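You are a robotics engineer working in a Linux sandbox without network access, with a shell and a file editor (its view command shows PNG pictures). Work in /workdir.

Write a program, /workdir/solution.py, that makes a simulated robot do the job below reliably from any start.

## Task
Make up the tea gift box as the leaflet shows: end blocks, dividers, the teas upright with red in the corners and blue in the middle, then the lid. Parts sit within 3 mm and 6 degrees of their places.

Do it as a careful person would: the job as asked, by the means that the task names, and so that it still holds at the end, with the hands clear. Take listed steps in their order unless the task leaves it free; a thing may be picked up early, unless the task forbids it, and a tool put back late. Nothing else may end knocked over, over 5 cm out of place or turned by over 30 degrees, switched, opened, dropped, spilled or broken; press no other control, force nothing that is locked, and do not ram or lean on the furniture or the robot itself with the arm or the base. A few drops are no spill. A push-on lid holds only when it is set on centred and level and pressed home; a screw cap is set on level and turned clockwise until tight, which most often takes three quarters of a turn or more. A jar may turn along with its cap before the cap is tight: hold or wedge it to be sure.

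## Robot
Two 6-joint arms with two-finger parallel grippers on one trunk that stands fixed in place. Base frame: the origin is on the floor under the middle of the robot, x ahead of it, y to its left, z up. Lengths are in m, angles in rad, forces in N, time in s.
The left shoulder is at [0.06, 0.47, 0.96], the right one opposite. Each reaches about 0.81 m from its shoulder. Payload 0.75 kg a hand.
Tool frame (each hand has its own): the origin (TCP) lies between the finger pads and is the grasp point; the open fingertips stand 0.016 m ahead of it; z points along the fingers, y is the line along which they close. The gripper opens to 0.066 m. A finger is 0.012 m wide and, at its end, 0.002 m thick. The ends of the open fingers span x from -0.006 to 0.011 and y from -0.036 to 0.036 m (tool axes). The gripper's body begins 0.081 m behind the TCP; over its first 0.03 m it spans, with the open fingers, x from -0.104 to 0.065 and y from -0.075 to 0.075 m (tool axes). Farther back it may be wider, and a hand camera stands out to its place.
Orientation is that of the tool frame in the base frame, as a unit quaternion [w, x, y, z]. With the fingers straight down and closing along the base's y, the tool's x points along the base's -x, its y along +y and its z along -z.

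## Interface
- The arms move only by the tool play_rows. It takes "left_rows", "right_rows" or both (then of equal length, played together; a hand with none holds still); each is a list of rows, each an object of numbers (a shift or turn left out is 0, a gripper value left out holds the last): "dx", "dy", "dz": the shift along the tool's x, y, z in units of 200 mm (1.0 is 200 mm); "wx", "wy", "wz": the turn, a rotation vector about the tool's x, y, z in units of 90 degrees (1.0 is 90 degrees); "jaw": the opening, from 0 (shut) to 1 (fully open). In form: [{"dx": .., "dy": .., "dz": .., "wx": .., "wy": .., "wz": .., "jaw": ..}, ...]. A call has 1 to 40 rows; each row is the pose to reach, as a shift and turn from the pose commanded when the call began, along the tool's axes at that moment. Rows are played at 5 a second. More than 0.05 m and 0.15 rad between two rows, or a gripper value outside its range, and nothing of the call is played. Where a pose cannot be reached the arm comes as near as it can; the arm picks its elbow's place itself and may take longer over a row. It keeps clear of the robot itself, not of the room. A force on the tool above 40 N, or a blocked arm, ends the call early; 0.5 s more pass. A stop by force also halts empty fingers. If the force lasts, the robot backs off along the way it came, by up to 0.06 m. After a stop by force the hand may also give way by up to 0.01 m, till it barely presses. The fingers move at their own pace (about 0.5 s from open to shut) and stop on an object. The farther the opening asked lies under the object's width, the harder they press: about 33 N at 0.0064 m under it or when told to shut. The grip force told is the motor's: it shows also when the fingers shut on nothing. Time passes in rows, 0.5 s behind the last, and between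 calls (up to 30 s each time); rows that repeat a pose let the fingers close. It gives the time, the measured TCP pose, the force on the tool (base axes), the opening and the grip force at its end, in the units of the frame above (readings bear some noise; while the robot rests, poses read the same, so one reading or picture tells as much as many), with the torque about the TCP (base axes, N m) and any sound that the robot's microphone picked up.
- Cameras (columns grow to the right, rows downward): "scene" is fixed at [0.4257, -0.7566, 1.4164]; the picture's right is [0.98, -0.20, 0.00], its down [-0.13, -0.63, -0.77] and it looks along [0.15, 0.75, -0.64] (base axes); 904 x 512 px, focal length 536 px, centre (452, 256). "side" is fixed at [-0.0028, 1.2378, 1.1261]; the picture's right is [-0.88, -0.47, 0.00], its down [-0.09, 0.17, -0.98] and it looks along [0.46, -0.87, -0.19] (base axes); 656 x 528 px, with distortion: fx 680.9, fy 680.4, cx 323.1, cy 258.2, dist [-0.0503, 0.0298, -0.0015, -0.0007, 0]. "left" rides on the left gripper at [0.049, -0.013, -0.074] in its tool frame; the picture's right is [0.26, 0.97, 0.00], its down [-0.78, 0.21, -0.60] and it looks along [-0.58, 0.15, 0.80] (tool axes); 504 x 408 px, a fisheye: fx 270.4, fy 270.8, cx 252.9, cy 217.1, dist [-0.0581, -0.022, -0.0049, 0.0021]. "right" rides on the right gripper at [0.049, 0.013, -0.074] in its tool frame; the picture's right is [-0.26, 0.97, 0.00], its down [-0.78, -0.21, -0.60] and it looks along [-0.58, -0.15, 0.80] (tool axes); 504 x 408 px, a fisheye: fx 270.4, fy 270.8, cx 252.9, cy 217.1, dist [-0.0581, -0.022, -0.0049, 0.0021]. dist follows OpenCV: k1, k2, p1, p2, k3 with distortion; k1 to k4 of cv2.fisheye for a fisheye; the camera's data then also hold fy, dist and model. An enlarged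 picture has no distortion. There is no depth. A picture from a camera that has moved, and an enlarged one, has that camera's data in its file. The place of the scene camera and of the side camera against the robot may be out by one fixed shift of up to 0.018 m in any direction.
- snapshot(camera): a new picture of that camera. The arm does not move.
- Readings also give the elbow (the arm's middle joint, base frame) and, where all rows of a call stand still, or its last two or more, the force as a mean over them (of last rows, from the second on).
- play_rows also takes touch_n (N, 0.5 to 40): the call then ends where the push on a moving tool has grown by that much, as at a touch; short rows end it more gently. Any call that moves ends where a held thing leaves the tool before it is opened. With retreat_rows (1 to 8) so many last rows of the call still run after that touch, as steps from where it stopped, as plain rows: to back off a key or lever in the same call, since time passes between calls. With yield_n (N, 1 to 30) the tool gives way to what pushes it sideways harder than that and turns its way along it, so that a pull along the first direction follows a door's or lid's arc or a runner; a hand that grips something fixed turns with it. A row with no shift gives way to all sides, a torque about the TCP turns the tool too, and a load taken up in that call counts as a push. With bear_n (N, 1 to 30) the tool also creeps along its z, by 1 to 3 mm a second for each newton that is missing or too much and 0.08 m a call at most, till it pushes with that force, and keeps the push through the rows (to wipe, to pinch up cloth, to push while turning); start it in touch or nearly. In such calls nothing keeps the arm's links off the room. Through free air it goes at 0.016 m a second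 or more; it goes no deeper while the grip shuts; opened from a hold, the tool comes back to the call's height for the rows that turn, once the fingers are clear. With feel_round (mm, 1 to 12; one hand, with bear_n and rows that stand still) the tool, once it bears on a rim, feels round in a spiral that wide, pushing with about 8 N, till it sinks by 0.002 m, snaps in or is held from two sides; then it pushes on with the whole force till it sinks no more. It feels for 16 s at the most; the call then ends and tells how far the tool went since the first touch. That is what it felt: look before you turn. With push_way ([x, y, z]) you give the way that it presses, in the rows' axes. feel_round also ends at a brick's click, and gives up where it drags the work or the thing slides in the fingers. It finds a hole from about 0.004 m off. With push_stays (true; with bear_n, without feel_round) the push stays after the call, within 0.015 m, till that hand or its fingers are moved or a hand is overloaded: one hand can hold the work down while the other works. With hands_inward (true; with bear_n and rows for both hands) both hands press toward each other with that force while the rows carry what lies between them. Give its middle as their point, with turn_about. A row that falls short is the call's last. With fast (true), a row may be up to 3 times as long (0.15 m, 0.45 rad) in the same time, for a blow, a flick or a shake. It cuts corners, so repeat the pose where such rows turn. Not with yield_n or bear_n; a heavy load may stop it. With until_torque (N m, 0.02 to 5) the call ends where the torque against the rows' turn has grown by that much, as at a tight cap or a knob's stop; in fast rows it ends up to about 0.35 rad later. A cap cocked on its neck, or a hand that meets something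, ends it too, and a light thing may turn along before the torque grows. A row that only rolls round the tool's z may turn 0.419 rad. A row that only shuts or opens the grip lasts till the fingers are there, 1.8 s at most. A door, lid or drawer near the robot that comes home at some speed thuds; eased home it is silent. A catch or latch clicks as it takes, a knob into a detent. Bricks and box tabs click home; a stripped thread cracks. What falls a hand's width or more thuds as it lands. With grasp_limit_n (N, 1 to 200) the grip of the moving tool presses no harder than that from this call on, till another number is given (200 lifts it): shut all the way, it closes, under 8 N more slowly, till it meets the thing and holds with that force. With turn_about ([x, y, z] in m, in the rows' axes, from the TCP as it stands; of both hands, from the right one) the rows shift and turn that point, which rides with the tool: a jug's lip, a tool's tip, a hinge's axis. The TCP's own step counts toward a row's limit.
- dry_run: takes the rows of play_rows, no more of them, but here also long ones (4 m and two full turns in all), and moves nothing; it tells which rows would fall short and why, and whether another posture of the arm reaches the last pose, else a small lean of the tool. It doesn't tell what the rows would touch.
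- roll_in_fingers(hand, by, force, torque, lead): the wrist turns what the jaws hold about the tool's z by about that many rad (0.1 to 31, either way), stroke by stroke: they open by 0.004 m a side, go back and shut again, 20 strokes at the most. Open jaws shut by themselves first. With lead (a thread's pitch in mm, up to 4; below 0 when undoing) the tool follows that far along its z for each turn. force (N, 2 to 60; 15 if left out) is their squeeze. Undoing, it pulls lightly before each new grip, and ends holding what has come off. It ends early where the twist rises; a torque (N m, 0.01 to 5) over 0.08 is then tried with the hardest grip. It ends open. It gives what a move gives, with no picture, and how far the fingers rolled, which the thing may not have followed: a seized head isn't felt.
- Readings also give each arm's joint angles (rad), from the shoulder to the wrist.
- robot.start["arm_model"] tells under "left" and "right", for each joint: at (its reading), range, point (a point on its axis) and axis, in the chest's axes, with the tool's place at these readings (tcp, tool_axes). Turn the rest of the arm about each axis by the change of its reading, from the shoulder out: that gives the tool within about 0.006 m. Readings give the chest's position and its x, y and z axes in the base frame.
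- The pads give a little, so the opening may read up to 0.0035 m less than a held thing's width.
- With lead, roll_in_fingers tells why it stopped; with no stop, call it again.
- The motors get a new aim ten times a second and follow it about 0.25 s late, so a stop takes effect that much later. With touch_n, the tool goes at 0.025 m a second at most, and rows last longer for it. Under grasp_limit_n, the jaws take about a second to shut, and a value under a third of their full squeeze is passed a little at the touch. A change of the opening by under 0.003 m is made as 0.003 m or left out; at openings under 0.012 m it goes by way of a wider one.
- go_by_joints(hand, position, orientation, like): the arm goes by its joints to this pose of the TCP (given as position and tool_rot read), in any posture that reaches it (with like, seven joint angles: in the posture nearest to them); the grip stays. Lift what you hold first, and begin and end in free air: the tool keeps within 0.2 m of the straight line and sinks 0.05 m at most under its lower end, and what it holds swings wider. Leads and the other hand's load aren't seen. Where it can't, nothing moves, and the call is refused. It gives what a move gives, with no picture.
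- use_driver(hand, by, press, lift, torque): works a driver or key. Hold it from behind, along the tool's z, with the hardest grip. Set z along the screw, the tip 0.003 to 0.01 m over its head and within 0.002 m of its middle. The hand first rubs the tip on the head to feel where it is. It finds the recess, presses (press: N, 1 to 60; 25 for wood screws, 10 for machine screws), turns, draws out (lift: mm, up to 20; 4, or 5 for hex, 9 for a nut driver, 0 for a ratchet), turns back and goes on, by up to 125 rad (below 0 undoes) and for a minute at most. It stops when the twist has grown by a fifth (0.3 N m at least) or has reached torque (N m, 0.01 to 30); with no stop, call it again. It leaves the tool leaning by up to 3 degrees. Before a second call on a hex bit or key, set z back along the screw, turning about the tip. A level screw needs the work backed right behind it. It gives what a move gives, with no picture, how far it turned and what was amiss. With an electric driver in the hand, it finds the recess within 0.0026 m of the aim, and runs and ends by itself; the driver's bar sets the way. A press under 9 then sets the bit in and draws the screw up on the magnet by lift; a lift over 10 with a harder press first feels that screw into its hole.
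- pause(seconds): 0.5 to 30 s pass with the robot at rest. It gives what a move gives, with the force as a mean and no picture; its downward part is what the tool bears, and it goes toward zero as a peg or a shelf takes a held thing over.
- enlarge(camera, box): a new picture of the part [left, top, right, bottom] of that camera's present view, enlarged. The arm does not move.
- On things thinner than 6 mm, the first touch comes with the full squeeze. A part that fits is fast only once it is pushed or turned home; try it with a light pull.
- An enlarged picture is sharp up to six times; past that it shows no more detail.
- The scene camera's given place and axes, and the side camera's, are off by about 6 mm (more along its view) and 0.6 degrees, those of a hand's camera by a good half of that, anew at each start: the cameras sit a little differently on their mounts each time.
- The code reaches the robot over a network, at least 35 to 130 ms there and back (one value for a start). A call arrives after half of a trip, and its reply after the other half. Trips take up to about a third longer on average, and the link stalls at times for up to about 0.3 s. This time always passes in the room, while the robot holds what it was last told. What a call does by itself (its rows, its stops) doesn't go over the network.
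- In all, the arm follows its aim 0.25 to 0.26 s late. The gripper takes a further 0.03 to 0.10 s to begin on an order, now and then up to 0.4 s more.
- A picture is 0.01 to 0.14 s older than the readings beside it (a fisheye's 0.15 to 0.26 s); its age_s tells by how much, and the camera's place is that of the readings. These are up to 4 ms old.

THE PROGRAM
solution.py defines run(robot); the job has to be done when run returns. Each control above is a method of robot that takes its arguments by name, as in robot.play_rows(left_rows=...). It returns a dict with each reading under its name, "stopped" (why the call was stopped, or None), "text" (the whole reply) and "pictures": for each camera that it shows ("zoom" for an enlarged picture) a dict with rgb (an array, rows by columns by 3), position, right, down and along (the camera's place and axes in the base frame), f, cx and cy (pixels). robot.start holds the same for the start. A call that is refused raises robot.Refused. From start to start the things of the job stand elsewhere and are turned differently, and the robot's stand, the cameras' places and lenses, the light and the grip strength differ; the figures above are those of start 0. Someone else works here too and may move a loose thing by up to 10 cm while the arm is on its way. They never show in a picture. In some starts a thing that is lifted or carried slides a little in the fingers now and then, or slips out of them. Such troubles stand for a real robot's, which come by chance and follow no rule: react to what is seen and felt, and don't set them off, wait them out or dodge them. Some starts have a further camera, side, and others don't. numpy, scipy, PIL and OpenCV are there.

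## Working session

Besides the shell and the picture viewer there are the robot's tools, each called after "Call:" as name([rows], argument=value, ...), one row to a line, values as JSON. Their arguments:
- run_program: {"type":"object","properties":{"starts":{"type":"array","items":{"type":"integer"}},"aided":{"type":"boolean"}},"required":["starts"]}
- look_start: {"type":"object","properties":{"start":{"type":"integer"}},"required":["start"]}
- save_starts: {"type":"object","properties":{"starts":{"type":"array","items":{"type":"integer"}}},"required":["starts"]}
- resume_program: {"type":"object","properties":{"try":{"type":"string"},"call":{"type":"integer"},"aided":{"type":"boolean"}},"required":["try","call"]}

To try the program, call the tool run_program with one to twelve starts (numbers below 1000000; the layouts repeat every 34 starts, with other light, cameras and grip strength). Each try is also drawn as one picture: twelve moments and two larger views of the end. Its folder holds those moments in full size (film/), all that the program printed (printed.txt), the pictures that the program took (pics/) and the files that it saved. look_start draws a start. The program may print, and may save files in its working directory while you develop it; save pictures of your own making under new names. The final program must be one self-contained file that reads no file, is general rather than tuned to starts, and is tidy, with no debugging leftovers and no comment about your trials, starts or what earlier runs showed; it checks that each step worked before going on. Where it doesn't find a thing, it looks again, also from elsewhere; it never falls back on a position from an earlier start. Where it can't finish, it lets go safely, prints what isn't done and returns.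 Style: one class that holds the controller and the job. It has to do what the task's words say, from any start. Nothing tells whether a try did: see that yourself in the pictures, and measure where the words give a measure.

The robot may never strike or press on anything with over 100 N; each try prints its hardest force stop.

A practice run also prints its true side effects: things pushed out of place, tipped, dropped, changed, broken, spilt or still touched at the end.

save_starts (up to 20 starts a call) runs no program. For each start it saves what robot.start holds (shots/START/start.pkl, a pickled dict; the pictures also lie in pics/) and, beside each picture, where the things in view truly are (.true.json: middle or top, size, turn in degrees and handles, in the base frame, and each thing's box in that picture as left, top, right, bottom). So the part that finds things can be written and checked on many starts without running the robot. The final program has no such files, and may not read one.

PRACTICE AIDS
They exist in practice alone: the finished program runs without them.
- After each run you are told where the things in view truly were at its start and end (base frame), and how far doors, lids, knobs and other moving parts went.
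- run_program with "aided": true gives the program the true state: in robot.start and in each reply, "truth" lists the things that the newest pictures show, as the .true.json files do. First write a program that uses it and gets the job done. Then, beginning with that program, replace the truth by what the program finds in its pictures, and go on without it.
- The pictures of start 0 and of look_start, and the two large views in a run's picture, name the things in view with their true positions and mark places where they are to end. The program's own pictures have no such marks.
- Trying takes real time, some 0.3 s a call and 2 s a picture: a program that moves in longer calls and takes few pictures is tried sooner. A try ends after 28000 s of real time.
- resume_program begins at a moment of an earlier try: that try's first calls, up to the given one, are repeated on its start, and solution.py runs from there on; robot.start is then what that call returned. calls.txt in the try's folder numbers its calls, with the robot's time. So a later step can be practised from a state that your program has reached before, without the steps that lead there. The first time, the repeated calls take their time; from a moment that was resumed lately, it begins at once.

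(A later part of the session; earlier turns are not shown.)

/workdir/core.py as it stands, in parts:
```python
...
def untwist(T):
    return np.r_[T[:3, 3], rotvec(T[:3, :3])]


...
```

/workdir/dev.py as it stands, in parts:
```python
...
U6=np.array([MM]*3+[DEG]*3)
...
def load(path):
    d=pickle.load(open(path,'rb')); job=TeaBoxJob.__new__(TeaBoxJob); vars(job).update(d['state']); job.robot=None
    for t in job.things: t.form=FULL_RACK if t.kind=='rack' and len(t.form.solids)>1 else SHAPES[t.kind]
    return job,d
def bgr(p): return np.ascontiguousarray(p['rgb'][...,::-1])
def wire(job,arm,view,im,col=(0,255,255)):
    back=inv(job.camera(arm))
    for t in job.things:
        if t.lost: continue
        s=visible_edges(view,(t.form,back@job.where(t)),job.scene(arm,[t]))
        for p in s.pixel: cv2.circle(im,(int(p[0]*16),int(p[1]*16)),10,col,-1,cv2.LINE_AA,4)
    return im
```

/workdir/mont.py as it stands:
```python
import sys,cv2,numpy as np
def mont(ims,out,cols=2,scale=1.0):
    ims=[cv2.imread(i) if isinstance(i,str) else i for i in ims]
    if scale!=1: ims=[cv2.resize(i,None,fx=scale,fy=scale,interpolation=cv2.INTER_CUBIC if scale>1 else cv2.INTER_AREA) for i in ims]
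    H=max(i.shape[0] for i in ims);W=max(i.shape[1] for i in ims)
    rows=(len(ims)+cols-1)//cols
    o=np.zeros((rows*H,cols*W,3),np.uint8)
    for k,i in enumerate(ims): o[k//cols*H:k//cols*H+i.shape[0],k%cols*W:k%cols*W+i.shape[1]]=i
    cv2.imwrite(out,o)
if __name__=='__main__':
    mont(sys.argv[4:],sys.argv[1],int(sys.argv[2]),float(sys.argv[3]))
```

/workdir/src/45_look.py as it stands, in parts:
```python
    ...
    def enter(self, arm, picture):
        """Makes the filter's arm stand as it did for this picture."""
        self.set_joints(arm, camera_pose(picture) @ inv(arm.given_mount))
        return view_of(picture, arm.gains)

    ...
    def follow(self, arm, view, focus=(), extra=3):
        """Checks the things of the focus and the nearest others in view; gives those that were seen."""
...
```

```bash
cd /workdir; cat src/50* src/55*
```

```text
    # ------------------------------------------------------------ moving the arms

    def joints_for(self, arm, tools):
        """The joint readings at which the hand truly has these poses."""
        return arm_joints(inv(self.where(arm.base)) @ tools @ inv(arm.wrist.pose @ arm.hand.pose)) - arm.offsets

    def strain(self, arm, tools, weight=1.0):
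        """What it costs the arm to hold the hand at these poses: it is least exact when stretched."""
        q = self.joints_for(arm, tools)
        awkward = (np.maximum(1.4 - q[..., 2], 0) / 0.5) ** 2 + (q[..., 3] / 0.9) ** 2 + (q[..., 5] / 2.7) ** 4
        return weight * awkward + UNREACHABLE * ((q < JOINT_LOW) | (q > JOINT_HIGH)).any(-1)

    def take_reply(self, reply):
        self.reply = reply
        for arm in self.arms:
            self.set_joints(arm, self.read_pose(arm))
            arm.opening = reply[arm.name + '_opening']

    def send(self, arm, aims, opening, **options):
        """Plays rows that lead through these commanded poses; False if the call was stopped."""
        poses = [arm.command]
        for aim in aims:
            last, (distance, angle) = poses[-1], gap(poses[-1], aim)
            count = int(max(distance / 0.046, angle / 0.14)) + 1
            poses += [between(last, aim, (k + 1) / count) for k in range(count)]
        jaw = {} if opening is None else {'jaw': min(max(opening / JAW_SPAN, 0.0), 1.0)}
        for first in range(1, len(poses), 40):
            steps = [untwist(inv(arm.command) @ T) / np.repeat([0.2, math.pi / 2], 3) for T in poses[first:first + 40]]
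            rows = [dict(zip(('dx', 'dy', 'dz', 'wx', 'wy', 'wz'), step.tolist()), **jaw) for step in steps]
            self.take_reply(self.robot.play_rows(**{arm.name + '_rows': rows}, **options))
            arm.command = poses[first + len(rows) - 1]
            if self.reply['stopped']:
                return False
        return True

    def send_joints(self, arm, aim):
        """Commands joint angles outright, which lands more exactly than rows; False if it was stopped."""
        arm.command = arm_pose(aim)[0]
        T = arm.shoulder @ arm.command
        x, y, z, w = Rotation.from_matrix(T[:3, :3]).as_quat().tolist()
        self.take_reply(self.robot.go_by_joints(hand=arm.name, position=T[:3, 3].tolist(), orientation=[w, x, y, z]))
        return not self.reply['stopped']

    def anchor(self, arm):
        """Where the commanded pose is not known, as after a stop, the arm is told to stay where it is."""
        self.send_joints(arm, np.maximum(arm.q - arm.lag.mean(0), JOINT_LOW - JOINT_SLACK))

    def play(self, arm, path, opening=None, learn=0.0):
        """Moves through joint readings. Each joint is aimed past by what it lags on its way up or down."""
        if ((path < JOINT_LOW - JOINT_SLACK) | (path > JOINT_HIGH + JOINT_SLACK)).any():
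            raise Setback(f'a pose is beyond the {arm.name} arm')
        stuck, aims = arm.q, []
        for q in path:
            moves = np.abs(q - stuck) > 2.5e-3
            arm.rising, stuck = np.where(moves, q > stuck, arm.rising), np.where(moves, q, stuck)
            aims.append(q - np.where(arm.rising, *arm.lag))
        if len(aims) == 1 and opening is None:
            arrived = self.send_joints(arm, aims[0])
        else:
            arrived = self.send(arm, [arm_pose(q)[0] for q in aims], opening)
        if not arrived:
            self.anchor(arm)
            raise Setback(f'the {arm.name} arm was stopped')
        arm.lag += learn * np.clip(arm.q - path[-1], -0.012, 0.012) * np.where([arm.rising, ~arm.rising], 1, 0.3)

    def glide(self, arm, goal, step=25 * MM, learn=0.0):
        """Goes straight to a tool pose."""
        start = self.where(arm.hand)
        distance, angle = gap(start, goal)
        count = int(max(distance / step, angle / 0.12)) + 1
        poses = np.array([between(start, goal, (k + 1) / count) for k in range(count)])
        self.play(arm, self.joints_for(arm, poses), learn=learn)

    def home_in(self, arm, goal, points, axes, tolerance, tries=5):
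        """Comes down to a tool pose, again and again, until these points of the tool are within tolerance.

        Joints that always come the same way lag the same, so each try makes up for the last one's miss.
        """
        end = self.joints_for(arm, goal)
        run = self.joints_for(arm, lifted(goal, 8 * MM)) - end
        run = np.copysign(np.maximum(np.abs(run), 7e-3), run)
        for count in range(tries):
            off = (apply(self.where(arm.hand), points) - apply(goal, points)) @ axes
            if (np.abs(off) < tolerance * (1 + 0.12 * count)).all():
                return
            if count or off[:, 2].min() < 6 * MM:
                self.play(arm, (end + run)[None])
            self.play(arm, end[None], learn=0.75)

    def outer_points(self, arm):
        """Points around the hand and its load, in the tool's frame."""
        loads = [apply(thing.pose, corners_of(thing.form)) for thing in self.things if thing.parent is arm.hand]
        return np.vstack([hand_points(arm.opening)] + loads)

    def headroom(self, arm, points, q):
        """By how much these points of the hand pass over the parts, the robot's stand and the leaflet."""
        points = apply(self.where(arm.base) @ arm_pose(q + arm.offsets)[0] @ arm.wrist.pose, points)
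        room = points[:, 2] - CLEAR - 45 * MM * (points[:, 0] < STAND_FRONT)
        if not self.leaflet.lost:
            room = np.minimum(room, distance_to(self.leaflet.form, self.leaflet.pose, points) - 28 * MM)
        return room.min()

    def rise(self, arm):
        """Lifts the hand straight up until all of it and of its load is over the parts."""
        tool = self.where(arm.hand)
        lowest = apply(tool, self.outer_points(arm))[:, 2].min()
        if lowest < CLEAR - 8 * MM:
            self.glide(arm, lifted(tool, CLEAR - lowest))

    def travel(self, arm, goal, opening=None):
        """Goes to a raised tool pose by the joints, lifting the shoulder wherever the way is not clear."""
        self.rise(arm)
        end, points = self.joints_for(arm, goal), self.outer_points(arm)
        least = min(0, *(self.headroom(arm, points, q) for q in (arm.q, end)))
        path = np.linspace(arm.q, end, int(np.abs(end - arm.q).max() / 0.1) + 3)[1:]
        for q in path[:-1]:
            while q[1] > JOINT_LOW[1] and self.headroom(arm, points, q) < least:
                q[1] -= 0.01
        self.play(arm, np.vstack([path, end]), opening, learn=0.3)
        arm.parked = False

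    def park(self, arm):
        if not arm.parked:
            self.travel(arm, shift(0.3, 0.62 * arm.side, 0.27) @ pointing(0.5 * arm.side))
            arm.parked = True

    # ------------------------------------------------------------ planning
    # Costs come in arrays that end in the axes arm, symmetry of the part, grasp.

    def clearance(self, points, without):
        """The least distance from the known things of each set of points."""
        least = points[..., 2].min(-1)
        for thing in self.things:
            if not thing.lost and thing not in without:
                least = np.minimum(least, distance_to(thing.form, self.where(thing), points).min(-1))
        return least

    def crowding(self, tools, opening, without):
        room = self.clearance(carry_points(tools, hand_points(opening)), without)
        return UNREACHABLE * (room < 2.5 * MM) + (np.maximum(10 * MM - room, 0) / (5 * MM)) ** 2

    def drop_height(self, tools, thing):
        """How far over its place a part has to be let go so that the fingers touch nothing else."""
        heights = np.arange(0, 21, 4) * MM
        points = carry_points(tools, hand_points(GRIPS[thing.kind].width + 6 * MM))
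        room = np.array([self.clearance(points + (0, 0, height), [thing]) for height in heights])
        return np.where(room > 1.5 * MM, heights.reshape((-1,) + (1,) * (room.ndim - 1)), 1.0).min(0)

    @staticmethod
    def tools_at(kind, poses, plain=True):
        grasps = GRIPS[kind].tools[GRIPS[kind].plain] if plain else GRIPS[kind].tools
        return (poses[..., None, :, :] @ symmetries(SHAPES[kind]))[..., None, :, :] @ grasps

    def hold_costs(self, tools, weight=0.6, lift=CLEAR):
        return np.stack([np.maximum(self.strain(arm, tools, weight), self.strain(arm, lifted(tools, lift), weight))
                         for arm in self.arms], -3)

    def pick_costs(self, thing, plain=True):
        grip, tools = GRIPS[thing.kind], self.tools_at(thing.kind, self.where(thing), plain)
        own = grip.cost[grip.plain] if plain else grip.cost
        return self.hold_costs(tools) + self.crowding(tools, grip.opening, [thing]) + own

    def place_costs(self, thing, index):
        tools = self.tools_at(thing.kind, self.where(self.box) @ PLACES[index][1])
        drop = self.drop_height(tools, thing) / (10 * MM if thing.kind in TEAS else 0.5 * MM)
        return self.hold_costs(tools, GRIPS[thing.kind].weight) + np.minimum(drop ** 2, UNREACHABLE)

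    def spare(self, kind):
        return [thing for thing in self.of_kind(kind) if not thing.lost and thing not in self.filled]

    def free_poses(self, form, count, margin):
        """Random poses at which a shape stands on the part of the bench that is known to be there."""
        poses = np.array([flat(*self.rng.uniform(*self.bench), self.rng.uniform(-math.pi, math.pi))
                          for _ in range(count)])
        corners = carry_points(poses, corners_of(form))[..., :2]
        return poses[((corners > self.bench[0] + margin) & (corners < self.bench[1] - margin)).all((1, 2))]

    def sweeps(self, sites):
        """The poses through which the box is dragged to each site."""
        start = self.box.pose
        return np.array([[between(start, site, t) for t in np.linspace(0, 1, 11)] for site in sites])

    def in_the_way(self, sweeps):
        """The other things on the bench, and for each whether it is in the way of each sweep."""
        things = [thing for thing in self.on_bench() if thing is not self.box]
        room = np.array([flat_distance(self.box.form, sweeps, apply(thing.pose, footprint(thing.form)))
                         for thing in things])
        return things, (room < np.minimum(room[..., :1] - 2 * MM, 13 * MM)).any(-1)

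    def drag_costs(self, sweeps):
        """The cost of each sweep for each arm and pinch of the box's wall."""
        poses = np.concatenate([sweeps, lifted(sweeps[:, [0, -1]], 55 * MM)], 1)
        costs = self.hold_costs(poses[:, :, None] @ WALL_PINCHES, 0.4, 0.0).max(-2)
        return costs + self.crowding(self.box.pose @ WALL_PINCHES, WALL_OPENING, [self.box]) + WALL_COSTS

    def stages(self, thing, sweep=()):
        """Free spots for a part, and what it costs to bring it there and to pick it up again."""
        spots, grip = self.free_poses(thing.form, 700, 0.0), GRIPS[thing.kind]
        obstacles = [(other.form, other.pose) for other in self.on_bench() if other is not thing]
        for form, T in obstacles + [(self.box.form, T) for T in sweep]:
            spots = spots[flat_distance(thing.form, spots, apply(T, footprint(form))) > 24 * MM]
        picks, puts = self.pick_costs(thing, False), self.hold_costs(self.tools_at(thing.kind, spots, False))
        way = np.linalg.norm(spots[:, :2, 3] - thing.pose[:2, 3], axis=1)[:, None, None]
        return Bag(spots=spots, picks=picks, puts=puts, there=picks.min(-2) + puts.min(-2) + way + EXTRA_MOVE,
                   again=puts.min(-2)[..., grip.plain] + grip.cost[grip.plain])

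    def fetch_costs(self, thing):
        """What it costs to get a part into each plain grasp of each arm, by way of a spot if need be."""
        costs = self.pick_costs(thing).min(-2)
        if thing.parent is None:
            stages = self.stages(thing)
            via = stages.there.min((1, 2), keepdims=True) + stages.again
            costs = np.minimum(costs, via.min(0, initial=UNREACHABLE))
        return np.minimum(costs, costs.min() + 20) if thing.parent is None else costs

    def site_costs(self, sites, places):
        """What it costs to fill these places with the box at each of some sites."""
        total = 0
        for kind in dict.fromkeys(PLACES[index][0] for index in places):
            picks = np.array([self.fetch_costs(thing) for thing in self.spare(kind)])
            poses = sites[:, None] @ np.array([PLACES[index][1] for index in places if PLACES[index][0] == kind])
            puts = self.hold_costs(self.tools_at(kind, poses), GRIPS[kind].weight).min(-2)
            pairs = (puts[:, :, None] + picks).min((-2, -1))
            if kind in TEAS:
                total = total + (pairs.min(1).sum(1) + pairs.min(2).sum(1)) / 2
            else:
                both = [np.minimum(np.diagonal(order, 0, 1, 2), 3 * EXTRA_MOVE + order.min((1, 2))[:, None]).sum(1)
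                        for order in (pairs, pairs[:, ::-1])]
                total = total + np.minimum(*both)
        return total

    def choose_site(self, places):
        """Where the box is best dragged for these places; None if it does as well where it is."""
        sites = self.free_poses(self.box.form, 2500, 0.0)
        sweeps = self.sweeps(sites[np.abs(sites[:, 1, 3]) < 0.35])
        things, blocked = self.in_the_way(sweeps)
        costs = [UNREACHABLE if thing.kind in ('rack', 'leaflet') else EXTRA_MOVE for thing in things] @ blocked
        sweeps, costs = sweeps[costs < UNREACHABLE], costs[costs < UNREACHABLE]
        costs += [sum(np.multiply(gap(sweep[0], sweep[-1]), (4, 0.4))) for sweep in sweeps]
        costs += self.drag_costs(sweeps).min((1, 2)) + EXTRA_MOVE / 2
        sites, costs = sweeps[costs < UNREACHABLE, -1], costs[costs < UNREACHABLE]
        best = np.argmin(np.r_[0, costs] + self.site_costs(np.concatenate([[self.box.pose], sites]), places))
        return sites[best - 1] if best else None

    def staging(self, thing, onward=0.0, sweep=()):
        """The best way to set a part down elsewhere, given what each arm and grasp cost from there on."""
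        stages, grip, turns = self.stages(thing, sweep), GRIPS[thing.kind], symmetries(thing.form)
        later = np.minimum(stages.again + onward, stages.again + 20 + np.min(onward)).min((1, 2), keepdims=True)
        total = stages.there + later
        for best in np.argsort(total, axis=None)[:80]:
            spot, side, grasp = np.unravel_index(best, total.shape)
            target = stages.spots[spot] @ turns[stages.puts[spot, side, :, grasp].argmin()]
            if self.crowding((target @ grip.tools[grasp])[None], grip.opening, [thing])[0] < 1:
                return Bag(cost=total[spot, side, grasp], thing=thing, arm=self.arms[side], place=None, target=target,
                           turn=turns[stages.picks[side, :, grasp].argmin()], grasp=grip.tools[grasp])
        return Bag(cost=math.inf, thing=thing)

    def transfer(self, thing, index):
        """The best way to bring a part straight to a place in the box."""
        picks, puts = self.pick_costs(thing), self.place_costs(thing, index)
        total, grip, turns = picks.min(1) + puts.min(1), GRIPS[thing.kind], symmetries(thing.form)
        side, grasp = np.unravel_index(total.argmin(), total.shape)
        return Bag(cost=total.min(), thing=thing, arm=self.arms[side], place=index, onward=puts.min(1),
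                   turn=turns[picks[side, :, grasp].argmin()], grasp=grip.tools[grip.plain][grasp],
                   target=PLACES[index][1] @ turns[puts[side, :, grasp].argmin()])

    def next_move(self, places):
        """The best next move toward filling one of the first kind of these places."""
        kind = PLACES[places[0]][0]
        moves = [self.transfer(thing, index) for thing in self.spare(kind) for index in places
                 if PLACES[index][0] == kind]
        best = min(moves, key=lambda move: move.cost)
        if best.cost > 2 * EXTRA_MOVE and best.thing.parent is None:
            onward = np.min([move.onward for move in moves], 0)
            best = min(best, self.staging(best.thing, onward), key=lambda move: move.cost)
        return best
```

```bash
cd /workdir; cat src/60* src/70* tail.py tail_dev.py build.py dev.py
```

```text
    # ------------------------------------------------------------ handling the parts

    def set_jaws(self, arm, opening, **options):
        if not self.send(arm, [arm.command], opening, **options):
            self.anchor(arm)

    def hover(self, arm, tool, opening=None, extra=0.0):
        """Clears the other arm away and travels to a pose straight over this one."""
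        for other in self.arms:
            if other is not arm:
                self.park(other)
        points = self.outer_points(arm) if opening is None else hand_points(opening)
        self.travel(arm, lifted(tool, CLEAR + extra - apply(tool, points)[:, 2].min()), opening)

    def need(self, arm, thing, *others):
        """Looks at a thing that has to be in view."""
        for _ in range(2):
            if thing in self.look(arm, thing, *others):
                return
        raise Setback(f'the {thing.kind} is not seen where it should be')

    def close_on(self, arm, thing, grasp, opening, width, force):
        """Brings the fingers round a thing by sight and shuts them."""
        planned = self.where(thing)
        self.hover(arm, planned @ grasp, opening)
        self.need(arm, thing, *([thing.parent] if thing.parent else []))
        if np.any(np.array(gap(planned, self.where(thing))) > (25 * MM, 15 * DEG)):
            raise Setback(f'the {thing.kind} has moved')
        self.glide(arm, lifted(self.where(thing) @ grasp, 21 * MM), learn=0.7)
        self.need(arm, thing)
        goal, tips = self.where(thing) @ grasp, PINCH[None, :3, 3]
        axes = rot_z(math.atan2(goal[1, 1], goal[0, 1]))
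        self.home_in(arm, lifted(goal, 20 * MM), tips, axes, np.array([3, 4, 6]) * MM)
        self.home_in(arm, goal, tips, axes, np.array([1.3, 2.5, 2.0]) * MM)
        self.set_jaws(arm, 0.0, grasp_limit_n=force)
        if not width - 5 * MM < arm.opening < width + 3 * MM:
            self.set_jaws(arm, opening)
            raise Setback(f'the fingers did not shut on the {thing.kind}')

    def pick(self, arm, thing, grasp):
        grip = GRIPS[thing.kind]
        self.close_on(arm, thing, grasp, grip.opening, grip.width, grip.force)
        self.attach(thing, arm.hand)
        self.doubt(thing, (1.5, 1.5, 1.5, 2, 2, 3))
        self.rise(arm)
        self.need(arm, thing)

    def let_go(self, arm, thing, parent, opening):
        """Opens the fingers and draws them straight up."""
        self.set_jaws(arm, opening)
        self.attach(thing, parent)
        T = thing.pose
        self.glide(arm, lifted(self.where(arm.hand), 25 * MM))
        return T

    def set_down(self, arm, thing, target):
        self.hover(arm, target @ inv(thing.pose))
        self.look(arm, thing, extra=3)
        self.glide(arm, lifted(target, 12 * MM) @ inv(thing.pose), learn=0.7)
        self.need(arm, thing)
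        self.glide(arm, lifted(target, -0.5 * MM) @ inv(thing.pose), step=6 * MM)
        T = self.let_go(arm, thing, None, GRIPS[thing.kind].opening)
        self.put(thing, None, flat(T[0, 3], T[1, 3], yaw_of(T)), (4, 4, 0, 0, 0, 4))
        self.look(arm, thing)

    def drag(self, site):
        """Pinches a wall of the box and draws it over the bench."""
        costs = self.drag_costs(self.sweeps([site]))[0]
        side, pinch = np.unravel_index(costs.argmin(), costs.shape)
        arm, box = self.arms[side], self.box
        if costs.min() >= UNREACHABLE:
            raise Setback('the box is out of reach')
        self.close_on(arm, box, WALL_PINCHES[pinch], WALL_OPENING, 3 * MM, 14)
        start, held = box.pose, inv(box.pose) @ self.where(arm.hand)
        distance, angle = gap(start, site)
        count = int(max(distance / (14 * MM), angle / 0.08)) + 4
        eased = (1 - np.cos(np.linspace(0, math.pi, count + 1)[1:])) / 2
        try:
            tools = np.array([between(start, site, t) @ held for t in eased])
            self.play(arm, self.joints_for(arm, lifted(tools, 1 * MM)))
        finally:
            T = self.where(arm.hand) @ inv(held)
            self.put(box, None, flat(T[0, 3], T[1, 3], yaw_of(T)), (6, 6, 0, 0, 0, 5))
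            self.set_jaws(arm, WALL_OPENING)
        self.rise(arm)
        self.need(arm, box)

    def seat_of(self, kind, target):
        """Where a part is to sit, in the box's frame: the dividers follow the blocks' grooves."""
        if kind in ('block', 'lid'):
            return target
        far, near = (block.pose[:3, 3] for block in self.filled[1::-1])
        grid = flat(*(far + near)[:2] / 2, math.atan2(far[1] - near[1], far[0] - near[0]))
        return (between(np.eye(4), grid, 0.6) if kind in TEAS else grid) @ target

    def foot_heights(self, thing):
        return apply(inv(self.where(self.box)) @ self.where(thing), corners_of(thing.form)[::2])[:, 2]

    def insert(self, arm, thing, index, target):
        """Brings a held part over its place by sight, tries it in, and lowers it."""
        grip, kind = GRIPS[thing.kind], thing.kind
        guides = [self.box] + (self.filled[:2] if kind == 'long' else [])
        aside = shift(7 * MM) if kind == 'block' else np.eye(4)

        def tool(height, aside=aside):
            seat = self.seat_of(kind, target) @ aside
            return self.where(self.box) @ lifted(seat, height - seat[2, 3]) @ inv(thing.pose)

        self.hover(arm, tool(0.0))
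        self.need(arm, self.box, thing, *guides[1:])
        self.glide(arm, tool(grip.entry + 12 * MM), learn=0.7)
        for attempt in range(12):
            self.need(arm, thing, *guides)
            goal = tool(grip.entry + 3.5 * MM)
            axes = (goal @ thing.pose)[:3, :3]
            self.home_in(arm, goal, apply(thing.pose, corners_of(thing.form)[::2]), axes, grip.play, 6)
            self.glide(arm, tool(grip.entry - 5.5 * MM))
            self.need(arm, thing, *guides)
            if self.foot_heights(thing).max() < grip.entry - 2.5 * MM:
                break
            self.glide(arm, tool(grip.entry + 12 * MM))
        else:
            raise Setback(f'the {kind} does not go in')
        rest = target[2, 3]
        if kind == 'block':
            self.glide(arm, tool(rest + 4 * MM), step=10 * MM, learn=0.5)
            self.need(arm, thing, *guides)
            self.glide(arm, tool(rest + 2 * MM, shift(-1.5 * MM)), step=3 * MM)
            aside = shift(-1.0 * MM)
        drop = self.drop_height(tool(rest, aside)[None], thing)[0] if kind in TEAS else -1 * MM
        self.glide(arm, tool(rest + min(drop, 20 * MM), aside), step=8 * MM)
        self.let_go(arm, thing, self.box, grip.width + (7 if kind in TEAS else 13) * MM)
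        seat = turned_like(self.seat_of(kind, target), thing.pose, thing.form.repeats)
        self.put(thing, self.box, seat, (1.2, 1.2, 1.0, 0.7, 0.7, 1.2))
        self.filled[index] = thing
        self.look(arm, self.box, thing)

    def carry_out(self, move):
        if move.cost >= UNREACHABLE:
            raise Setback(f'no way is found to move the {move.thing.kind}')
        self.turn_frame(move.thing, move.turn)
        self.pick(move.arm, move.thing, move.grasp)
        if move.place is None:
            self.set_down(move.arm, move.thing, move.target)
        else:
            self.insert(move.arm, move.thing, move.place, move.target)

    # ------------------------------------------------------------ the job

    def open_places(self):
        """The places of the present phase that are still to be filled."""
        empty = [index for index, thing in enumerate(self.filled) if thing is None]
        phase = next(phase for phase in PHASES if PLACES[empty[0]][0] in phase)
        return [index for index in empty if PLACES[index][0] in phase]

    def move_box(self, places):
        """Drags the box to where the arms reach these places well, clearing its way first."""
        for _ in range(3):
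            site = self.choose_site(places)
            if site is None:
                return
            sweep = self.sweeps([site])
            for thing, blocked in zip(*self.in_the_way(sweep)):
                if blocked[0]:
                    self.carry_out(self.staging(thing, sweep=sweep[0]))
            self.drag(site)

    def take_stock(self):
        """Finds whatever is not known, and learns which way round the blocks and the rack stand."""
        for turn in range(3):
            for arm in self.arms:
                if arm.gains is None or any(thing.lost for thing in self.things):
                    self.survey(arm, SURVEYS[arm.name] + (0.05 * turn * (-1) ** turn, 0.04 * turn * arm.side))
        for thing in self.things:
            if thing.lost:
                raise Setback(f'a {thing.kind} is not found')
            if not thing.sides_known:
                self.inspect(thing)
        if self.bench is None:
            corners = np.vstack([apply(thing.pose, corners_of(thing.form)) for thing in self.on_bench()])
            self.bench = np.array([corners.min(0), corners.max(0)])[:, :2]
            self.split_rack()

    def step(self):
        self.take_stock()
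        places = self.open_places()
        if not any(thing.kind in TEAS for thing in self.filled if thing):
            self.move_box(places)
        self.carry_out(self.next_move(places))


# ================================================================ DEV
import pickle, time, os, traceback, copy
cv2.setNumThreads(1)
np.set_printoptions(precision=2, suppress=True, linewidth=200)
U6 = np.array([MM] * 3 + [DEG] * 3)


class Spy:
    def __init__(s, robot):
        s.robot, s.start, s.Refused, s.log, s.n, s.tag = robot, robot.start, robot.Refused, [], 0, ''

    def __getattr__(s, name):
        def call(**k):
            s.n += 1
            r = getattr(s.robot, name)(**k)
            e = {a: b for a, b in r.items() if a != 'pictures'}
            e.update(name=name, n=s.n, tag=s.tag, args={a: b for a, b in k.items() if not a.endswith('_rows')})
            s.log.append(e)
            if r.get('stopped'):
                print(f'  #{s.n} STOPPED', r['stopped'])
            return r
        return call


def state_of(job):
    return {k: v for k, v in vars(job).items() if k not in ('robot', 'reply')} | {
        'reply': {a: b for a, b in job.reply.items() if a != 'pictures'}}


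def dump(job, name, **more):
    os.makedirs('st', exist_ok=True)
    pickle.dump(dict(state=state_of(job), n=job.robot.n, **more), open(f'st/{name}.pkl', 'wb'))


CFG = json.load(open('/workdir/cfg.json')) if (json := __import__('json')) else None


class Dev(TeaBoxJob):
    def say(s, *a):
        print(f"#{s.robot.n} t={s.reply['time']:.0f}", *a, file=open('log.txt', 'a'))

    def photograph(s, arm):
        p = super().photograph(arm)
        dump(s, f'look{s.robot.n:04d}', picture=p, arm=arm.name)
        return p

    def check(s, arm, view, thing):
        s.fits = []
        r = super().check(arm, view, thing)
        f = s.fits[-1]
        if f or r is not None:
          s.robot.notes.append(f"{thing.kind[:3]}{ {True: '', False: '!NO', None: '?'}[r]}" + (f"({f.support:.2f},{f.cover:.1f},{f.share:.0f}){'*' * (len(s.fits) - 1)}" if f else ''))
        s.fits = []
        return r

    def fit_thing(s, *a, **k):
        f = super().fit_thing(*a, **k)
        getattr(s, 'fits', []).append(f)
        return f

    def follow(s, arm, *a, **k):
        s.robot.notes = []
        r = super().follow(arm, *a, **k)
        s.say('   look', arm.name[0], ' '.join(s.robot.notes), s.held_text(arm))
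        return r

    def held_text(s, arm):
        for t in s.things:
            if t.parent is arm.hand:
                seat = getattr(s, 'seat', None)
                base = s.where(s.box) @ s.seat_of(t.kind, seat) if seat is not None else np.eye(4)
                return f'| in hand {untwist(inv(s.grasp @ PINCH) @ inv(t.pose) @ PINCH) / U6}' + (f' seat {untwist(inv(base) @ s.where(t)) / U6}' if seat is not None else '')
        return ''

    def play(s, arm, path, opening=None, learn=0.0):
        free = learn
        q0, lag = arm.q.copy(), arm.lag.copy()
        try:
            super().play(arm, path, opening, learn)
        finally:
            s.robot.moves.append(dict(n=s.robot.n, arm=arm.name, q0=q0, path=path, q=arm.q.copy(), cmd=arm_joints(arm.command), lag=lag, free=free))
            off = arm_pose(arm.q)[0] @ PINCH
            off = (off[:3, 3] - (arm_pose(path[-1])[0] @ PINCH)[:3, 3]) / MM
            s.say('   move', arm.name[0], len(path), f'L{learn}', 'miss', off, 'F', s.reply[arm.name + '_ft_force'], s.reply.get('sound') or '')

    def set_jaws(s, arm, opening, **k):
        super().set_jaws(arm, opening, **k)
        s.say('   jaws', arm.name[0], f'{opening * 1e3:.0f} -> {arm.opening * 1e3:.1f}', s.reply[arm.name + '_grip_force'])

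    def carry_out(s, m):
        if m.cost < 1e3:
            s.say('MOVE', m.thing.kind, m.arm.name, 'place', m.place, f'cost {m.cost:.1f} tilt {math.acos(-m.grasp[2, 2]) / DEG:.0f}', s.where(m.thing)[:2, 3])
            s.grasp, s.seat = m.grasp, m.target if m.place is not None else None
        super().carry_out(m)
        s.say('DONE', m.thing.kind, untwist(inv(m.target) @ m.thing.pose) / U6)

    def drag(s, site):
        s.say('DRAG', s.box.pose[:2, 3], yaw_of(s.box.pose) / DEG, '->', site[:2, 3], yaw_of(site) / DEG)
        super().drag(site)
        s.say('DRAGGED', untwist(inv(site) @ s.box.pose) / U6)

    def side_evidence(s, arm, view, thing):
        e = super().side_evidence(arm, view, thing)
        s.say('SIDE', thing.kind, thing.pose[:2, 3], f'{yaw_of(thing.pose) / DEG:.0f} evidence {e:.1f}')
        return e

    def step(s):
        dump(s, f'step{s.robot.n:04d}')
        s.say('STEP', sum(t is not None for t in s.filled))
        super().step()


def run(robot):
    spy = Spy(robot)
    spy.moves, spy.notes = [], []
    if CFG.get('resume'):
        d = pickle.load(open('/workdir/runs/' + CFG['resume'], 'rb'))
        job = Dev.__new__(Dev)
        vars(job).update(d['state'])
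        job.robot, spy.n = spy, d['n']
        for t in job.things:
            t.form = FULL_RACK if t.kind == 'rack' and len(t.form.solids) > 1 else SHAPES[t.kind]
    else:
        job = Dev(spy)
    try:
        troubles = 0
        while sum(t is not None for t in job.filled) < CFG['upto']:
            try:
                job.step()
            except Setback as e:
                job.say('SETBACK', e)
                troubles += 1
                if troubles > CFG.get('troubles', 0) or any(t.parent is a.hand for t in job.things for a in job.arms):
                    break
    except Exception:
        traceback.print_exc(file=__import__('sys').stdout)
    finally:
        dump(job, 'end')
        pickle.dump(dict(log=spy.log, moves=spy.moves), open('log.pkl', 'wb'))
import glob,sys
src=''.join(open(f).read() for f in sorted(glob.glob('/workdir/src/*.py')))
open('/workdir/core.py','w').write(src)
tail=''.join(open(f'/workdir/{f}').read() for f in sys.argv[1:])
open('/workdir/solution.py','w').write(src+tail)
import os
os.environ['OMP_NUM_THREADS']='1'; os.environ['OPENBLAS_NUM_THREADS']='1'
import pickle,sys,time,json,glob,copy
_src=''.join(open(f).read() for f in sorted(glob.glob('/workdir/src/*.py')))
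open('/workdir/core.py','w').write(_src)
exec(compile(_src,'/workdir/core.py','exec'))
cv2.setNumThreads(1)
from mont import mont
np.set_printoptions(precision=2,suppress=True,linewidth=200)
U6=np.array([MM]*3+[DEG]*3)
def kind_of(i,t):
    n=t['name']
    return {'tea gift box':'box','grooved end block':'block','long divider':'long','cross divider':'cross','tea tube':'yellow'}.get(n) or ('blue' if i==11 else 'red')
def true_things(truth): return [(kind_of(i,t),flat(*t['centre'][:2],(t['yaw']+180*('block' in t['name']))*DEG,t['foot_top_z'][0]-.74)) for i,t in enumerate(truth)]
def draw(im,m,col=None,txt=None):
    for p,b in zip(m.samples.pixel,m.borne): cv2.circle(im,(int(p[0]*16),int(p[1]*16)),13,col or ((255,0,255) if b>.5 else (0,0,255)),-1,cv2.LINE_AA,4)
    if txt: p=m.samples.pixel.mean(0); cv2.putText(im,txt,(int(p[0])-25,int(p[1])),0,.42,(0,0,0),3); cv2.putText(im,txt,(int(p[0])-25,int(p[1])),0,.42,(255,255,0),1)
def load(path):
    d=pickle.load(open(path,'rb')); job=TeaBoxJob.__new__(TeaBoxJob); vars(job).update(d['state']); job.robot=None
    for t in job.things: t.form=FULL_RACK if t.kind=='rack' and len(t.form.solids)>1 else SHAPES[t.kind]
    return job,d
def bgr(p): return np.ascontiguousarray(p['rgb'][...,::-1])
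def wire(job,arm,view,im,col=(0,255,255)):
    back=inv(job.camera(arm))
    for t in job.things:
        if t.lost: continue
        s=visible_edges(view,(t.form,back@job.where(t)),job.scene(arm,[t]))
        for p in s.pixel: cv2.circle(im,(int(p[0]*16),int(p[1]*16)),10,col,-1,cv2.LINE_AA,4)
    return im
```

```bash
cd /workdir; cat runs/017_start4/log.txt | cut -c1-250 | tail -110
```

```text
#139 t=187    move l 1 L0.0 miss [-0.54  0.93 -6.3 ] F [0.1, 1.7, -5.6] 
#140 t=188    move l 1 L0.75 miss [ 0.32  0.71 -0.55] F [7.2, -8.4, 0.1] 
#141 t=188    move l 1 L0.0 miss [-0.43  0.34 -5.39] F [-0.2, 1.2, -6.1] 
#142 t=189    move l 1 L0.75 miss [-0.41 -0.45  0.05] F [4.3, -4.9, 1.7] 
#143 t=190    move l 1 L0.0 miss [ 0.27 -0.68  1.95] F [-0.7, -0.7, 7.8] 
#144 t=190    look l lon(0.86,1.0,5) box(0.97,1.0,5) blo(0.96,1.0,2) blo(0.94,0.9,2) lid(0.95,0.6,3) | in hand [0.97 0.12 1.48 0.41 4.26 0.35] seat [ 0.6  -0.83 54.23 -0.01 -2.43  0.2 ]
#145 t=191    move l 1 L0.0 miss [ 0.35 -0.78 -1.3 ] F [-9.7, 12.0, -0.1] 
#146 t=191    look l lon(0.89,1.0,5) box(0.95,1.0,6) blo(0.98,1.0,4) blo(0.91,0.9,2) lid(0.98,0.6,3) | in hand [1.12 0.11 1.27 0.34 4.89 0.32] seat [ 0.25 -1.02 65.73 -0.07 -0.9   0.07]
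#147 t=192    move l 1 L0.0 miss [ 0.73 -0.08 -0.41] F [-11.3, 12.5, 0.4] 
#148 t=193    move l 1 L0.75 miss [-0.82 -0.6  -1.21] F [2.1, -4.0, 5.2] 
#149 t=194    move l 1 L0.0 miss [-0.22  0.4  -3.4 ] F [-1.9, 2.7, -5.0] 
#150 t=195    move l 1 L0.75 miss [ 0.69  0.25 -0.99] F [1.2, -2.1, 4.5] 
#151 t=196    move l 1 L0.0 miss [-1.36  0.51 -7.08] F [1.7, -1.3, -7.5] 
#152 t=197    move l 1 L0.75 miss [-2.06 -1.11 -2.9 ] F [11.5, -15.6, 0.5] 
#153 t=198    move l 1 L0.0 miss [ 0.34  1.09 -6.29] F [1.5, -1.7, -6.8] 
#154 t=198    move l 1 L0.75 miss [ 0.95  2.05 -0.8 ] F [2.0, -3.3, -2.2] 
#155 t=199    move l 1 L0.0 miss [-0.96  0.7  -4.68] F [1.1, -1.2, -6.5] 
#156 t=200    move l 1 L0.75 miss [0.76 0.57 0.19] F [5.1, -6.0, -1.4] 
#157 t=201    move l 1 L0.0 miss [-0.94  0.04 -5.39] F [1.8, -1.6, -7.4] 
#158 t=202    move l 1 L0.75 miss [ 0.09 -0.17 -0.71] F [9.4, -12.2, -1.2] 
#159 t=203    move l 1 L0.0 miss [1.02 0.33 5.34] F [-8.1, 9.1, 6.0] 
#160 t=203    look l lon(0.86,1.0,5) box(0.98,1.0,5) blo(0.95,1.0,3) blo(0.95,0.9,2) lid(0.96,0.6,3) | in hand [1.15 0.09 1.19 0.36 4.6  0.31] seat [ 0.11  0.61 57.73 -0.05 -0.19 -0.28]
#161 t=204    move l 1 L0.0 miss [-0.71  0.76 -5.45] F [1.6, -2.4, -7.6] 
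#162 t=204    look l lon(0.89,1.0,5) box?(0.78,1.0,5)** blo(0.96,1.0,4) blo(0.98,0.9,1) lid(0.93,0.6,3) | in hand [1.26 0.12 1.4  0.32 6.99 0.44] seat [-1.31  0.2  61.72  0.29 -1.82  0.21]
#163 t=205    move l 1 L0.0 miss [-0.83 -1.79  2.17] F [-12.0, 13.7, -0.7] 
#164 t=206    move l 1 L0.75 miss [-0.1  -0.05  1.34] F [1.3, -1.1, 5.3] 
#165 t=207    move l 1 L0.0 miss [ 0.13 -0.49  2.68] F [-4.5, 4.5, 5.3] 
#166 t=207    look l lon(0.87,1.0,5) box(0.98,1.0,5) blo(0.96,0.9,4) blo(0.99,0.9,1) lid(0.96,0.7,2) | in hand [1.58 0.09 1.35 0.39 9.34 0.5 ] seat [ 1.37 -1.12 53.97  0.24 -2.85 -0.  ]
#167 t=208    move l 1 L0.0 miss [0.89 0.2  0.35] F [-12.8, 13.0, -0.8] 
#168 t=208    look l lon(0.88,1.0,5) box?(0.93,1.0,5) blo(0.96,1.0,6) blo(0.97,0.9,1) lid(0.97,0.7,3) | in hand [ 1.29  0.13  2.34  0.53 10.25  0.37] seat [-1.04  0.35 66.12  0.1  -0.89 -0.13]
#169 t=209    move l 1 L0.0 miss [ 0.36 -0.76 -0.25] F [-12.4, 14.4, 0.1] 
#170 t=210    move l 1 L0.75 miss [-0.06 -0.21  0.38] F [1.9, -1.3, 4.7] 
#171 t=211    move l 1 L0.0 miss [ 0.35 -1.05  3.68] F [-0.3, -0.1, 8.4] 
#172 t=211    look l lon(0.85,1.0,5) box(0.98,1.0,5) blo(0.96,1.0,5) blo(0.99,0.9,1) lid(0.96,0.7,2) | in hand [ 2.15  0.06  0.73  0.25 13.29  0.4 ] seat [ 2.27 -0.75 53.59 -0.17 -3.07 -0.03]
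#173 t=212    move l 1 L0.0 miss [ 0.27 -0.77  0.47] F [-14.0, 13.7, 0.2] 
#174 t=212    look l lon(0.87,1.0,5) box(0.96,1.0,6) blo(0.94,1.0,7) blo(0.95,0.9,1) lid(0.98,0.7,3) | in hand [ 2.17  0.05  0.66  0.2  13.58  0.37] seat [ 0.37 -1.38 68.31 -0.31 -0.48  0.02]
#175 t=213    move l 1 L0.75 miss [ 1.18 -1.58  2.6 ] F [-6.0, 6.0, 2.0] 
#176 t=214    move l 1 L0.0 miss [-1.12  1.06 -4.51] F [-1.2, 1.6, -6.1] 
#177 t=215    move l 1 L0.75 miss [0.62 0.14 1.12] F [9.1, -10.2, 0.2] 
#178 t=216    move l 1 L0.0 miss [-2.05  1.6  -7.1 ] F [-0.1, -0.6, -6.4] 
#179 t=217    move l 1 L0.75 miss [0.28 0.03 0.74] F [8.5, -7.7, 0.7] 
#180 t=218    move l 1 L0.0 miss [-1.91  1.7  -6.71] F [-0.9, 1.8, -5.7] 
#181 t=218    move l 1 L0.75 miss [ 0.94 -1.8   2.08] F [7.8, -9.3, 0.7] 
#182 t=219    move l 1 L0.0 miss [-1.61  1.6  -5.11] F [-0.1, 0.7, -4.4] 
#183 t=220    move l 1 L0.75 miss [-0.99  1.01 -2.36] F [10.6, -12.5, -0.2] 
#184 t=221    move l 1 L0.0 miss [-1.22  0.87 -2.71] F [-4.9, 6.3, -4.6] 
#185 t=222    move l 1 L0.75 miss [-0.67  0.21  0.83] F [5.1, -5.6, 0.3] 
#186 t=223    move l 1 L0.0 miss [ 0.03 -0.14  3.28] F [-4.7, 3.2, 6.5] 
#187 t=223    look l lon(0.86,1.0,5) box(0.99,1.0,4) blo(0.97,1.0,6) blo?(0.94,0.9,1) lid(0.97,0.7,2) | in hand [ 2.14  0.04  0.38  0.04 11.74  0.26] seat [-1.58 -0.22 54.04 -0.28  2.03  0.13]
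#188 t=224    move l 1 L0.0 miss [-1.67  0.93 -9.41] F [17.0, -18.7, -3.4] 
#189 t=224    look l lon(0.91,1.0,5) box(0.97,1.0,5) blo(0.95,1.0,7) blo?(1.00,0.9,1) lid(0.97,0.7,2) | in hand [ 2.06  0.03  0.46  0.02 11.25  0.25] seat [-3.07  0.31 57.45  0.33  1.29  0.12]
#190 t=225    move l 1 L0.0 miss [-1.12  1.71 -9.57] F [17.0, -17.8, -2.7] 
#191 t=226    move l 1 L0.75 miss [-0.3  -0.1  -2.19] F [11.2, -11.8, -0.6] 
#192 t=227    move l 1 L0.0 miss [-2.29  1.8  -8.48] F [11.1, -12.8, -5.8] 
#193 t=228    move l 1 L0.75 miss [ 0.28  0.84 -1.13] F [10.4, -12.7, -0.4] 
#194 t=228    move l 1 L0.0 miss [-2.45  1.53 -7.19] F [1.5, -0.7, -7.3] 
#195 t=229    move l 1 L0.75 miss [-0.67 -0.   -1.23] F [11.6, -13.7, -2.3] 
#196 t=230    move l 1 L0.0 miss [ 0.88 -1.03  3.88] F [1.8, -2.5, 8.2] 
#197 t=230    look l lon(0.85,1.0,5) box(0.98,1.0,5) blo(0.95,1.0,5) blo(0.98,0.9,1) lid(0.97,0.7,2) | in hand [ 2.09  0.04  0.54  0.07 11.52  0.31] seat [ 1.49 -0.61 55.9  -0.12 -1.07  0.05]
#198 t=231    move l 1 L0.0 miss [-2.97  1.98 -9.53] F [-5.3, 6.0, -4.0] 
#199 t=231    look l lon(0.85,1.0,5) box?(0.97,1.0,4) blo(0.97,1.0,6)* blo?(0.95,0.8,1) lid(0.96,0.7,2) | in hand [ 3.16 -0.05  0.02  0.07 11.22  0.45] seat [-4.66  0.76 57.87  0.21  1.32  0.72]
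#200 t=232    move l 1 L0.0 miss [-1.26  2.02 -6.31] F [13.0, -14.7, -4.5] 
#201 t=233    move l 1 L0.75 miss [0.32 0.06 1.35] F [4.1, -4.6, -1.3] 
#202 t=234    move l 1 L0.0 miss [1.36 0.08 0.8 ] F [2.4, -2.5, 6.9] 
#203 t=234    look l lon(0.86,1.0,5) box(0.96,1.0,4) blo(0.96,1.0,6)* blo(0.94,0.9,1) lid(0.97,0.7,2) | in hand [ 2.36  0.04  0.51  0.01 14.76  0.43] seat [ 2.41 -0.66 52.75  0.11 -3.91 -0.33]
#204 t=235    move l 1 L0.0 miss [-0.93  1.05 -1.78] F [-13.6, 15.0, 0.1] 
#205 t=235    look l lon(0.87,1.0,5) box(0.97,1.0,5) blo(0.93,1.0,8) blo(0.92,0.9,1) lid(0.99,0.8,3) | in hand [ 2.19  0.05  0.85  0.12 14.35  0.41] seat [-2.37  0.39 66.14  0.33  0.36  0.25]
#206 t=236    move l 1 L0.75 miss [-0.59 -0.48 -1.89] F [1.9, -2.4, 3.3] 
#207 t=237    move l 1 L0.0 miss [-1.11  1.96 -6.43] F [5.0, -5.0, -6.5] 
#208 t=238    move l 1 L0.75 miss [ 0.25  0.98 -1.6 ] F [13.0, -15.1, -1.4] 
#209 t=239    move l 1 L0.0 miss [-2.28  1.53 -7.81] F [3.0, -3.0, -6.5] 
#210 t=240    move l 1 L0.75 miss [-0.65  0.44  2.03] F [-3.3, 4.3, -2.5] 
#211 t=241    move l 1 L0.0 miss [-1.31  1.1  -4.91] F [0.1, 0.7, -4.8] 
#212 t=242    move l 1 L0.75 miss [ 1.75 -0.74  1.45] F [10.4, -11.6, -0.7] 
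#213 t=242    move l 1 L0.0 miss [-0.86  1.49 -4.32] F [-1.7, 2.2, -5.5] 
#214 t=243    move l 1 L0.75 miss [ 0.62 -1.07  3.49] F [6.6, -6.3, 1.3] 
#215 t=244    move l 1 L0.0 miss [-0.99 -0.55 -4.26] F [6.6, -7.0, -3.1] 
#216 t=245    move l 1 L0.75 miss [ 0.63  0.49 -0.6 ] F [1.8, -1.3, 3.9] 
#217 t=246    move l 1 L0.0 miss [1.99 0.32 6.31] F [5.1, -4.2, 14.1] 
#218 t=246    look l lon(0.86,1.0,5) box(0.99,1.0,4) blo(0.93,1.0,7) blo(0.91,0.9,1) lid(0.97,0.8,2) | in hand [ 2.42 -0.04  0.28  0.62 14.62  0.2 ] seat [ 1.05  1.12 57.04  0.32 -0.79 -0.09]
#219 t=247    move l 1 L0.0 miss [-2.91  0.38 -5.11] F [-11.6, 13.0, -1.1] 
#220 t=247    look l lon(0.85,1.0,5) box(0.98,1.0,5) blo(0.94,1.0,7) blo?(0.88,0.9,1) lid(0.98,0.8,2) | in hand [ 2.4  -0.02  0.3   0.48 14.59  0.22] seat [-2.8   0.27 61.6   0.25  0.76 -0.38]
#221 t=248    move l 1 L0.0 miss [-2.49  0.75 -6.4 ] F [16.4, -18.0, -3.3] 
#222 t=249    move l 1 L0.75 miss [-2.27 -0.54 -3.91] F [14.8, -16.3, 0.5] 
#223 t=250    move l 1 L0.0 miss [-1.82  3.38 -8.88] F [3.1, -3.1, -7.1] 
#224 t=251    move l 1 L0.75 miss [ 1.67  0.54 -0.94] F [12.6, -12.3, -2.1] 
#225 t=251    move l 1 L0.0 miss [-2.61  0.87 -6.4 ] F [4.1, -5.0, -6.6] 
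#226 t=252    move l 1 L0.75 miss [-1.07  0.86 -1.41] F [14.3, -14.9, -1.1] 
#227 t=253    move l 1 L0.0 miss [-1.94  1.63 -5.82] F [0.9, -0.5, -6.1] 
#228 t=254    move l 1 L0.75 miss [0.38 0.29 1.77] F [10.6, -11.7, -0.2] 
#229 t=255    move l 1 L0.0 miss [ 1.33 -0.87  4.5 ] F [-4.3, 3.8, 5.7] 
#230 t=255    look l lon(0.85,1.0,5) box(0.99,1.0,5) blo(0.96,1.0,6) blo?(0.87,0.9,1) lid(0.97,0.8,2) | in hand [ 2.37  0.01  0.41  0.31 14.67  0.22] seat [ 1.11 -1.67 56.61 -0.73 -0.25  0.  ]
#231 t=256    move l 1 L0.0 miss [-2.63  1.71 -8.44] F [2.7, -3.0, -6.7] 
#232 t=256    look l lon(0.85,1.0,5) box(0.99,1.0,5) blo(0.92,1.0,7) blo?(0.89,0.9,1) lid(0.97,0.8,2) | in hand [ 2.27  0.01  0.62  0.26 14.63  0.2 ] seat [-4.13  0.64 59.17 -0.18  0.86  0.25]
#233 t=257    move l 1 L0.0 miss [-2.83  0.14 -3.81] F [1.4, -1.3, -5.7] 
#234 t=258    move l 1 L0.75 miss [-0.08  0.76 -0.82] F [13.8, -14.1, -2.2] 
#235 t=259    move l 1 L0.0 miss [-2.27  0.21 -3.44] F [-2.0, 2.9, -5.2] 
#236 t=260    move l 1 L0.75 miss [-0.33 -1.11  1.96] F [-0.4, -0.6, 3.9] 
#237 t=260    move l 1 L0.0 miss [-2.54  0.63 -4.33] F [-1.8, 1.7, -5.2] 
#238 t=261    move l 1 L0.75 miss [ 1.58 -1.07  3.85] F [8.5, -8.9, 1.3] 
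#239 t=262    move l 1 L0.0 miss [-3.2   1.23 -5.01] F [-0.5, 0.8, -3.8] 
#240 t=263    move l 1 L0.75 miss [-0.12  0.06  0.87] F [8.6, -9.4, 1.4] 
#241 t=264    move l 1 L0.0 miss [-2.08  1.7  -6.62] F [-1.8, 2.0, -6.2] 
#242 t=265    move l 1 L0.75 miss [ 0.72 -1.35  2.24] F [4.0, -3.5, 0.7] 
#243 t=266    move l 1 L0.0 miss [-1.81  0.02 -5.86] F [8.0, -9.1, -3.3] 
#244 t=266    move l 1 L0.75 miss [0.15 0.65 2.38] F [-4.2, 5.6, 0.6] 
#245 t=267    move l 1 L0.0 miss [-0.27  0.07 -1.35] F [-10.2, 11.3, 3.9] 
#246 t=267    look l lon(0.84,1.0,5) box(0.98,1.0,4) blo(0.95,1.0,7) blo?(0.90,0.9,1) lid(0.97,0.8,2) | in hand [ 2.23  0.09  1.92  0.45 16.2   0.48] seat [ 0.69  0.06 53.1   0.24 -1.45  0.57]
#247 t=268    move l 1 L0.0 miss [-2.14  1.2  -4.52] F [-14.1, 15.2, -0.2] 
#247 t=268 SETBACK the long does not go in
```

View /workdir/runs/017_start4/film.png

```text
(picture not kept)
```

```bash
cd /workdir; ls runs/017_start4 runs/017_start4/film | head -60; ls runs/017_start4/st | wc -l; cat runs/017_start4/printed.txt | head; cat > t_a.py <<'E'
from dev import *
run=sys.argv[1]; ims=[]
for n in sys.argv[2:]:
    job,d=load(f'runs/{run}/st/look{int(n):04d}.pkl')
    arm=[a for a in job.arms if a.name==d['arm']][0]
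    view=job.enter(arm,d['picture']); im=bgr(d['picture'])
    ims.append(im.copy())
    job.follow(arm,view,[t for t in job.things if t.parent is arm.hand]+[job.box]+[t for t in job.filled if t],0)
    ims.append(wire(job,arm,view,im))
    for t in job.filled:
        if t: print(n,t.kind,untwist(t.pose)/U6, np.sqrt(np.diag(job.cov)[t.at])/U6)
print(ims[0].shape)
cv2.imwrite('v/a.png',np.vstack([np.hstack(ims[i:i+2]) for i in range(0,len(ims),2)]))
E
python t_a.py 017_start4 166 187
```

```text
runs/017_start4:
calls.txt
film
film.png
log.pkl
log.txt
pics
printed.txt
solution.py
st

runs/017_start4/film:
00_0s.png
01_37s.png
02_51s.png
03_76s.png
04_96s.png
05_115s.png
06_127s.png
07_156s.png
08_183s.png
09_215s.png
10_239s.png
11_269s.png
62
166 block [-72.34   0.75   4.86   0.31  -0.16   0.17] [0.38 0.2  0.41 0.46 0.18 0.14]
166 block [ 77.63  -0.27   6.71  -0.04   0.14 179.22] [0.44 0.32 0.51 0.39 0.4  0.38]
187 block [-72.05   0.72   5.     0.44  -1.47   0.33] [0.43 0.18 0.34 0.23 0.18 0.12]
187 block [ 77.58  -0.16   6.73  -0.15  -0.23 179.47] [0.42 0.29 0.47 0.35 0.34 0.35]
(504, 504, 3)
```

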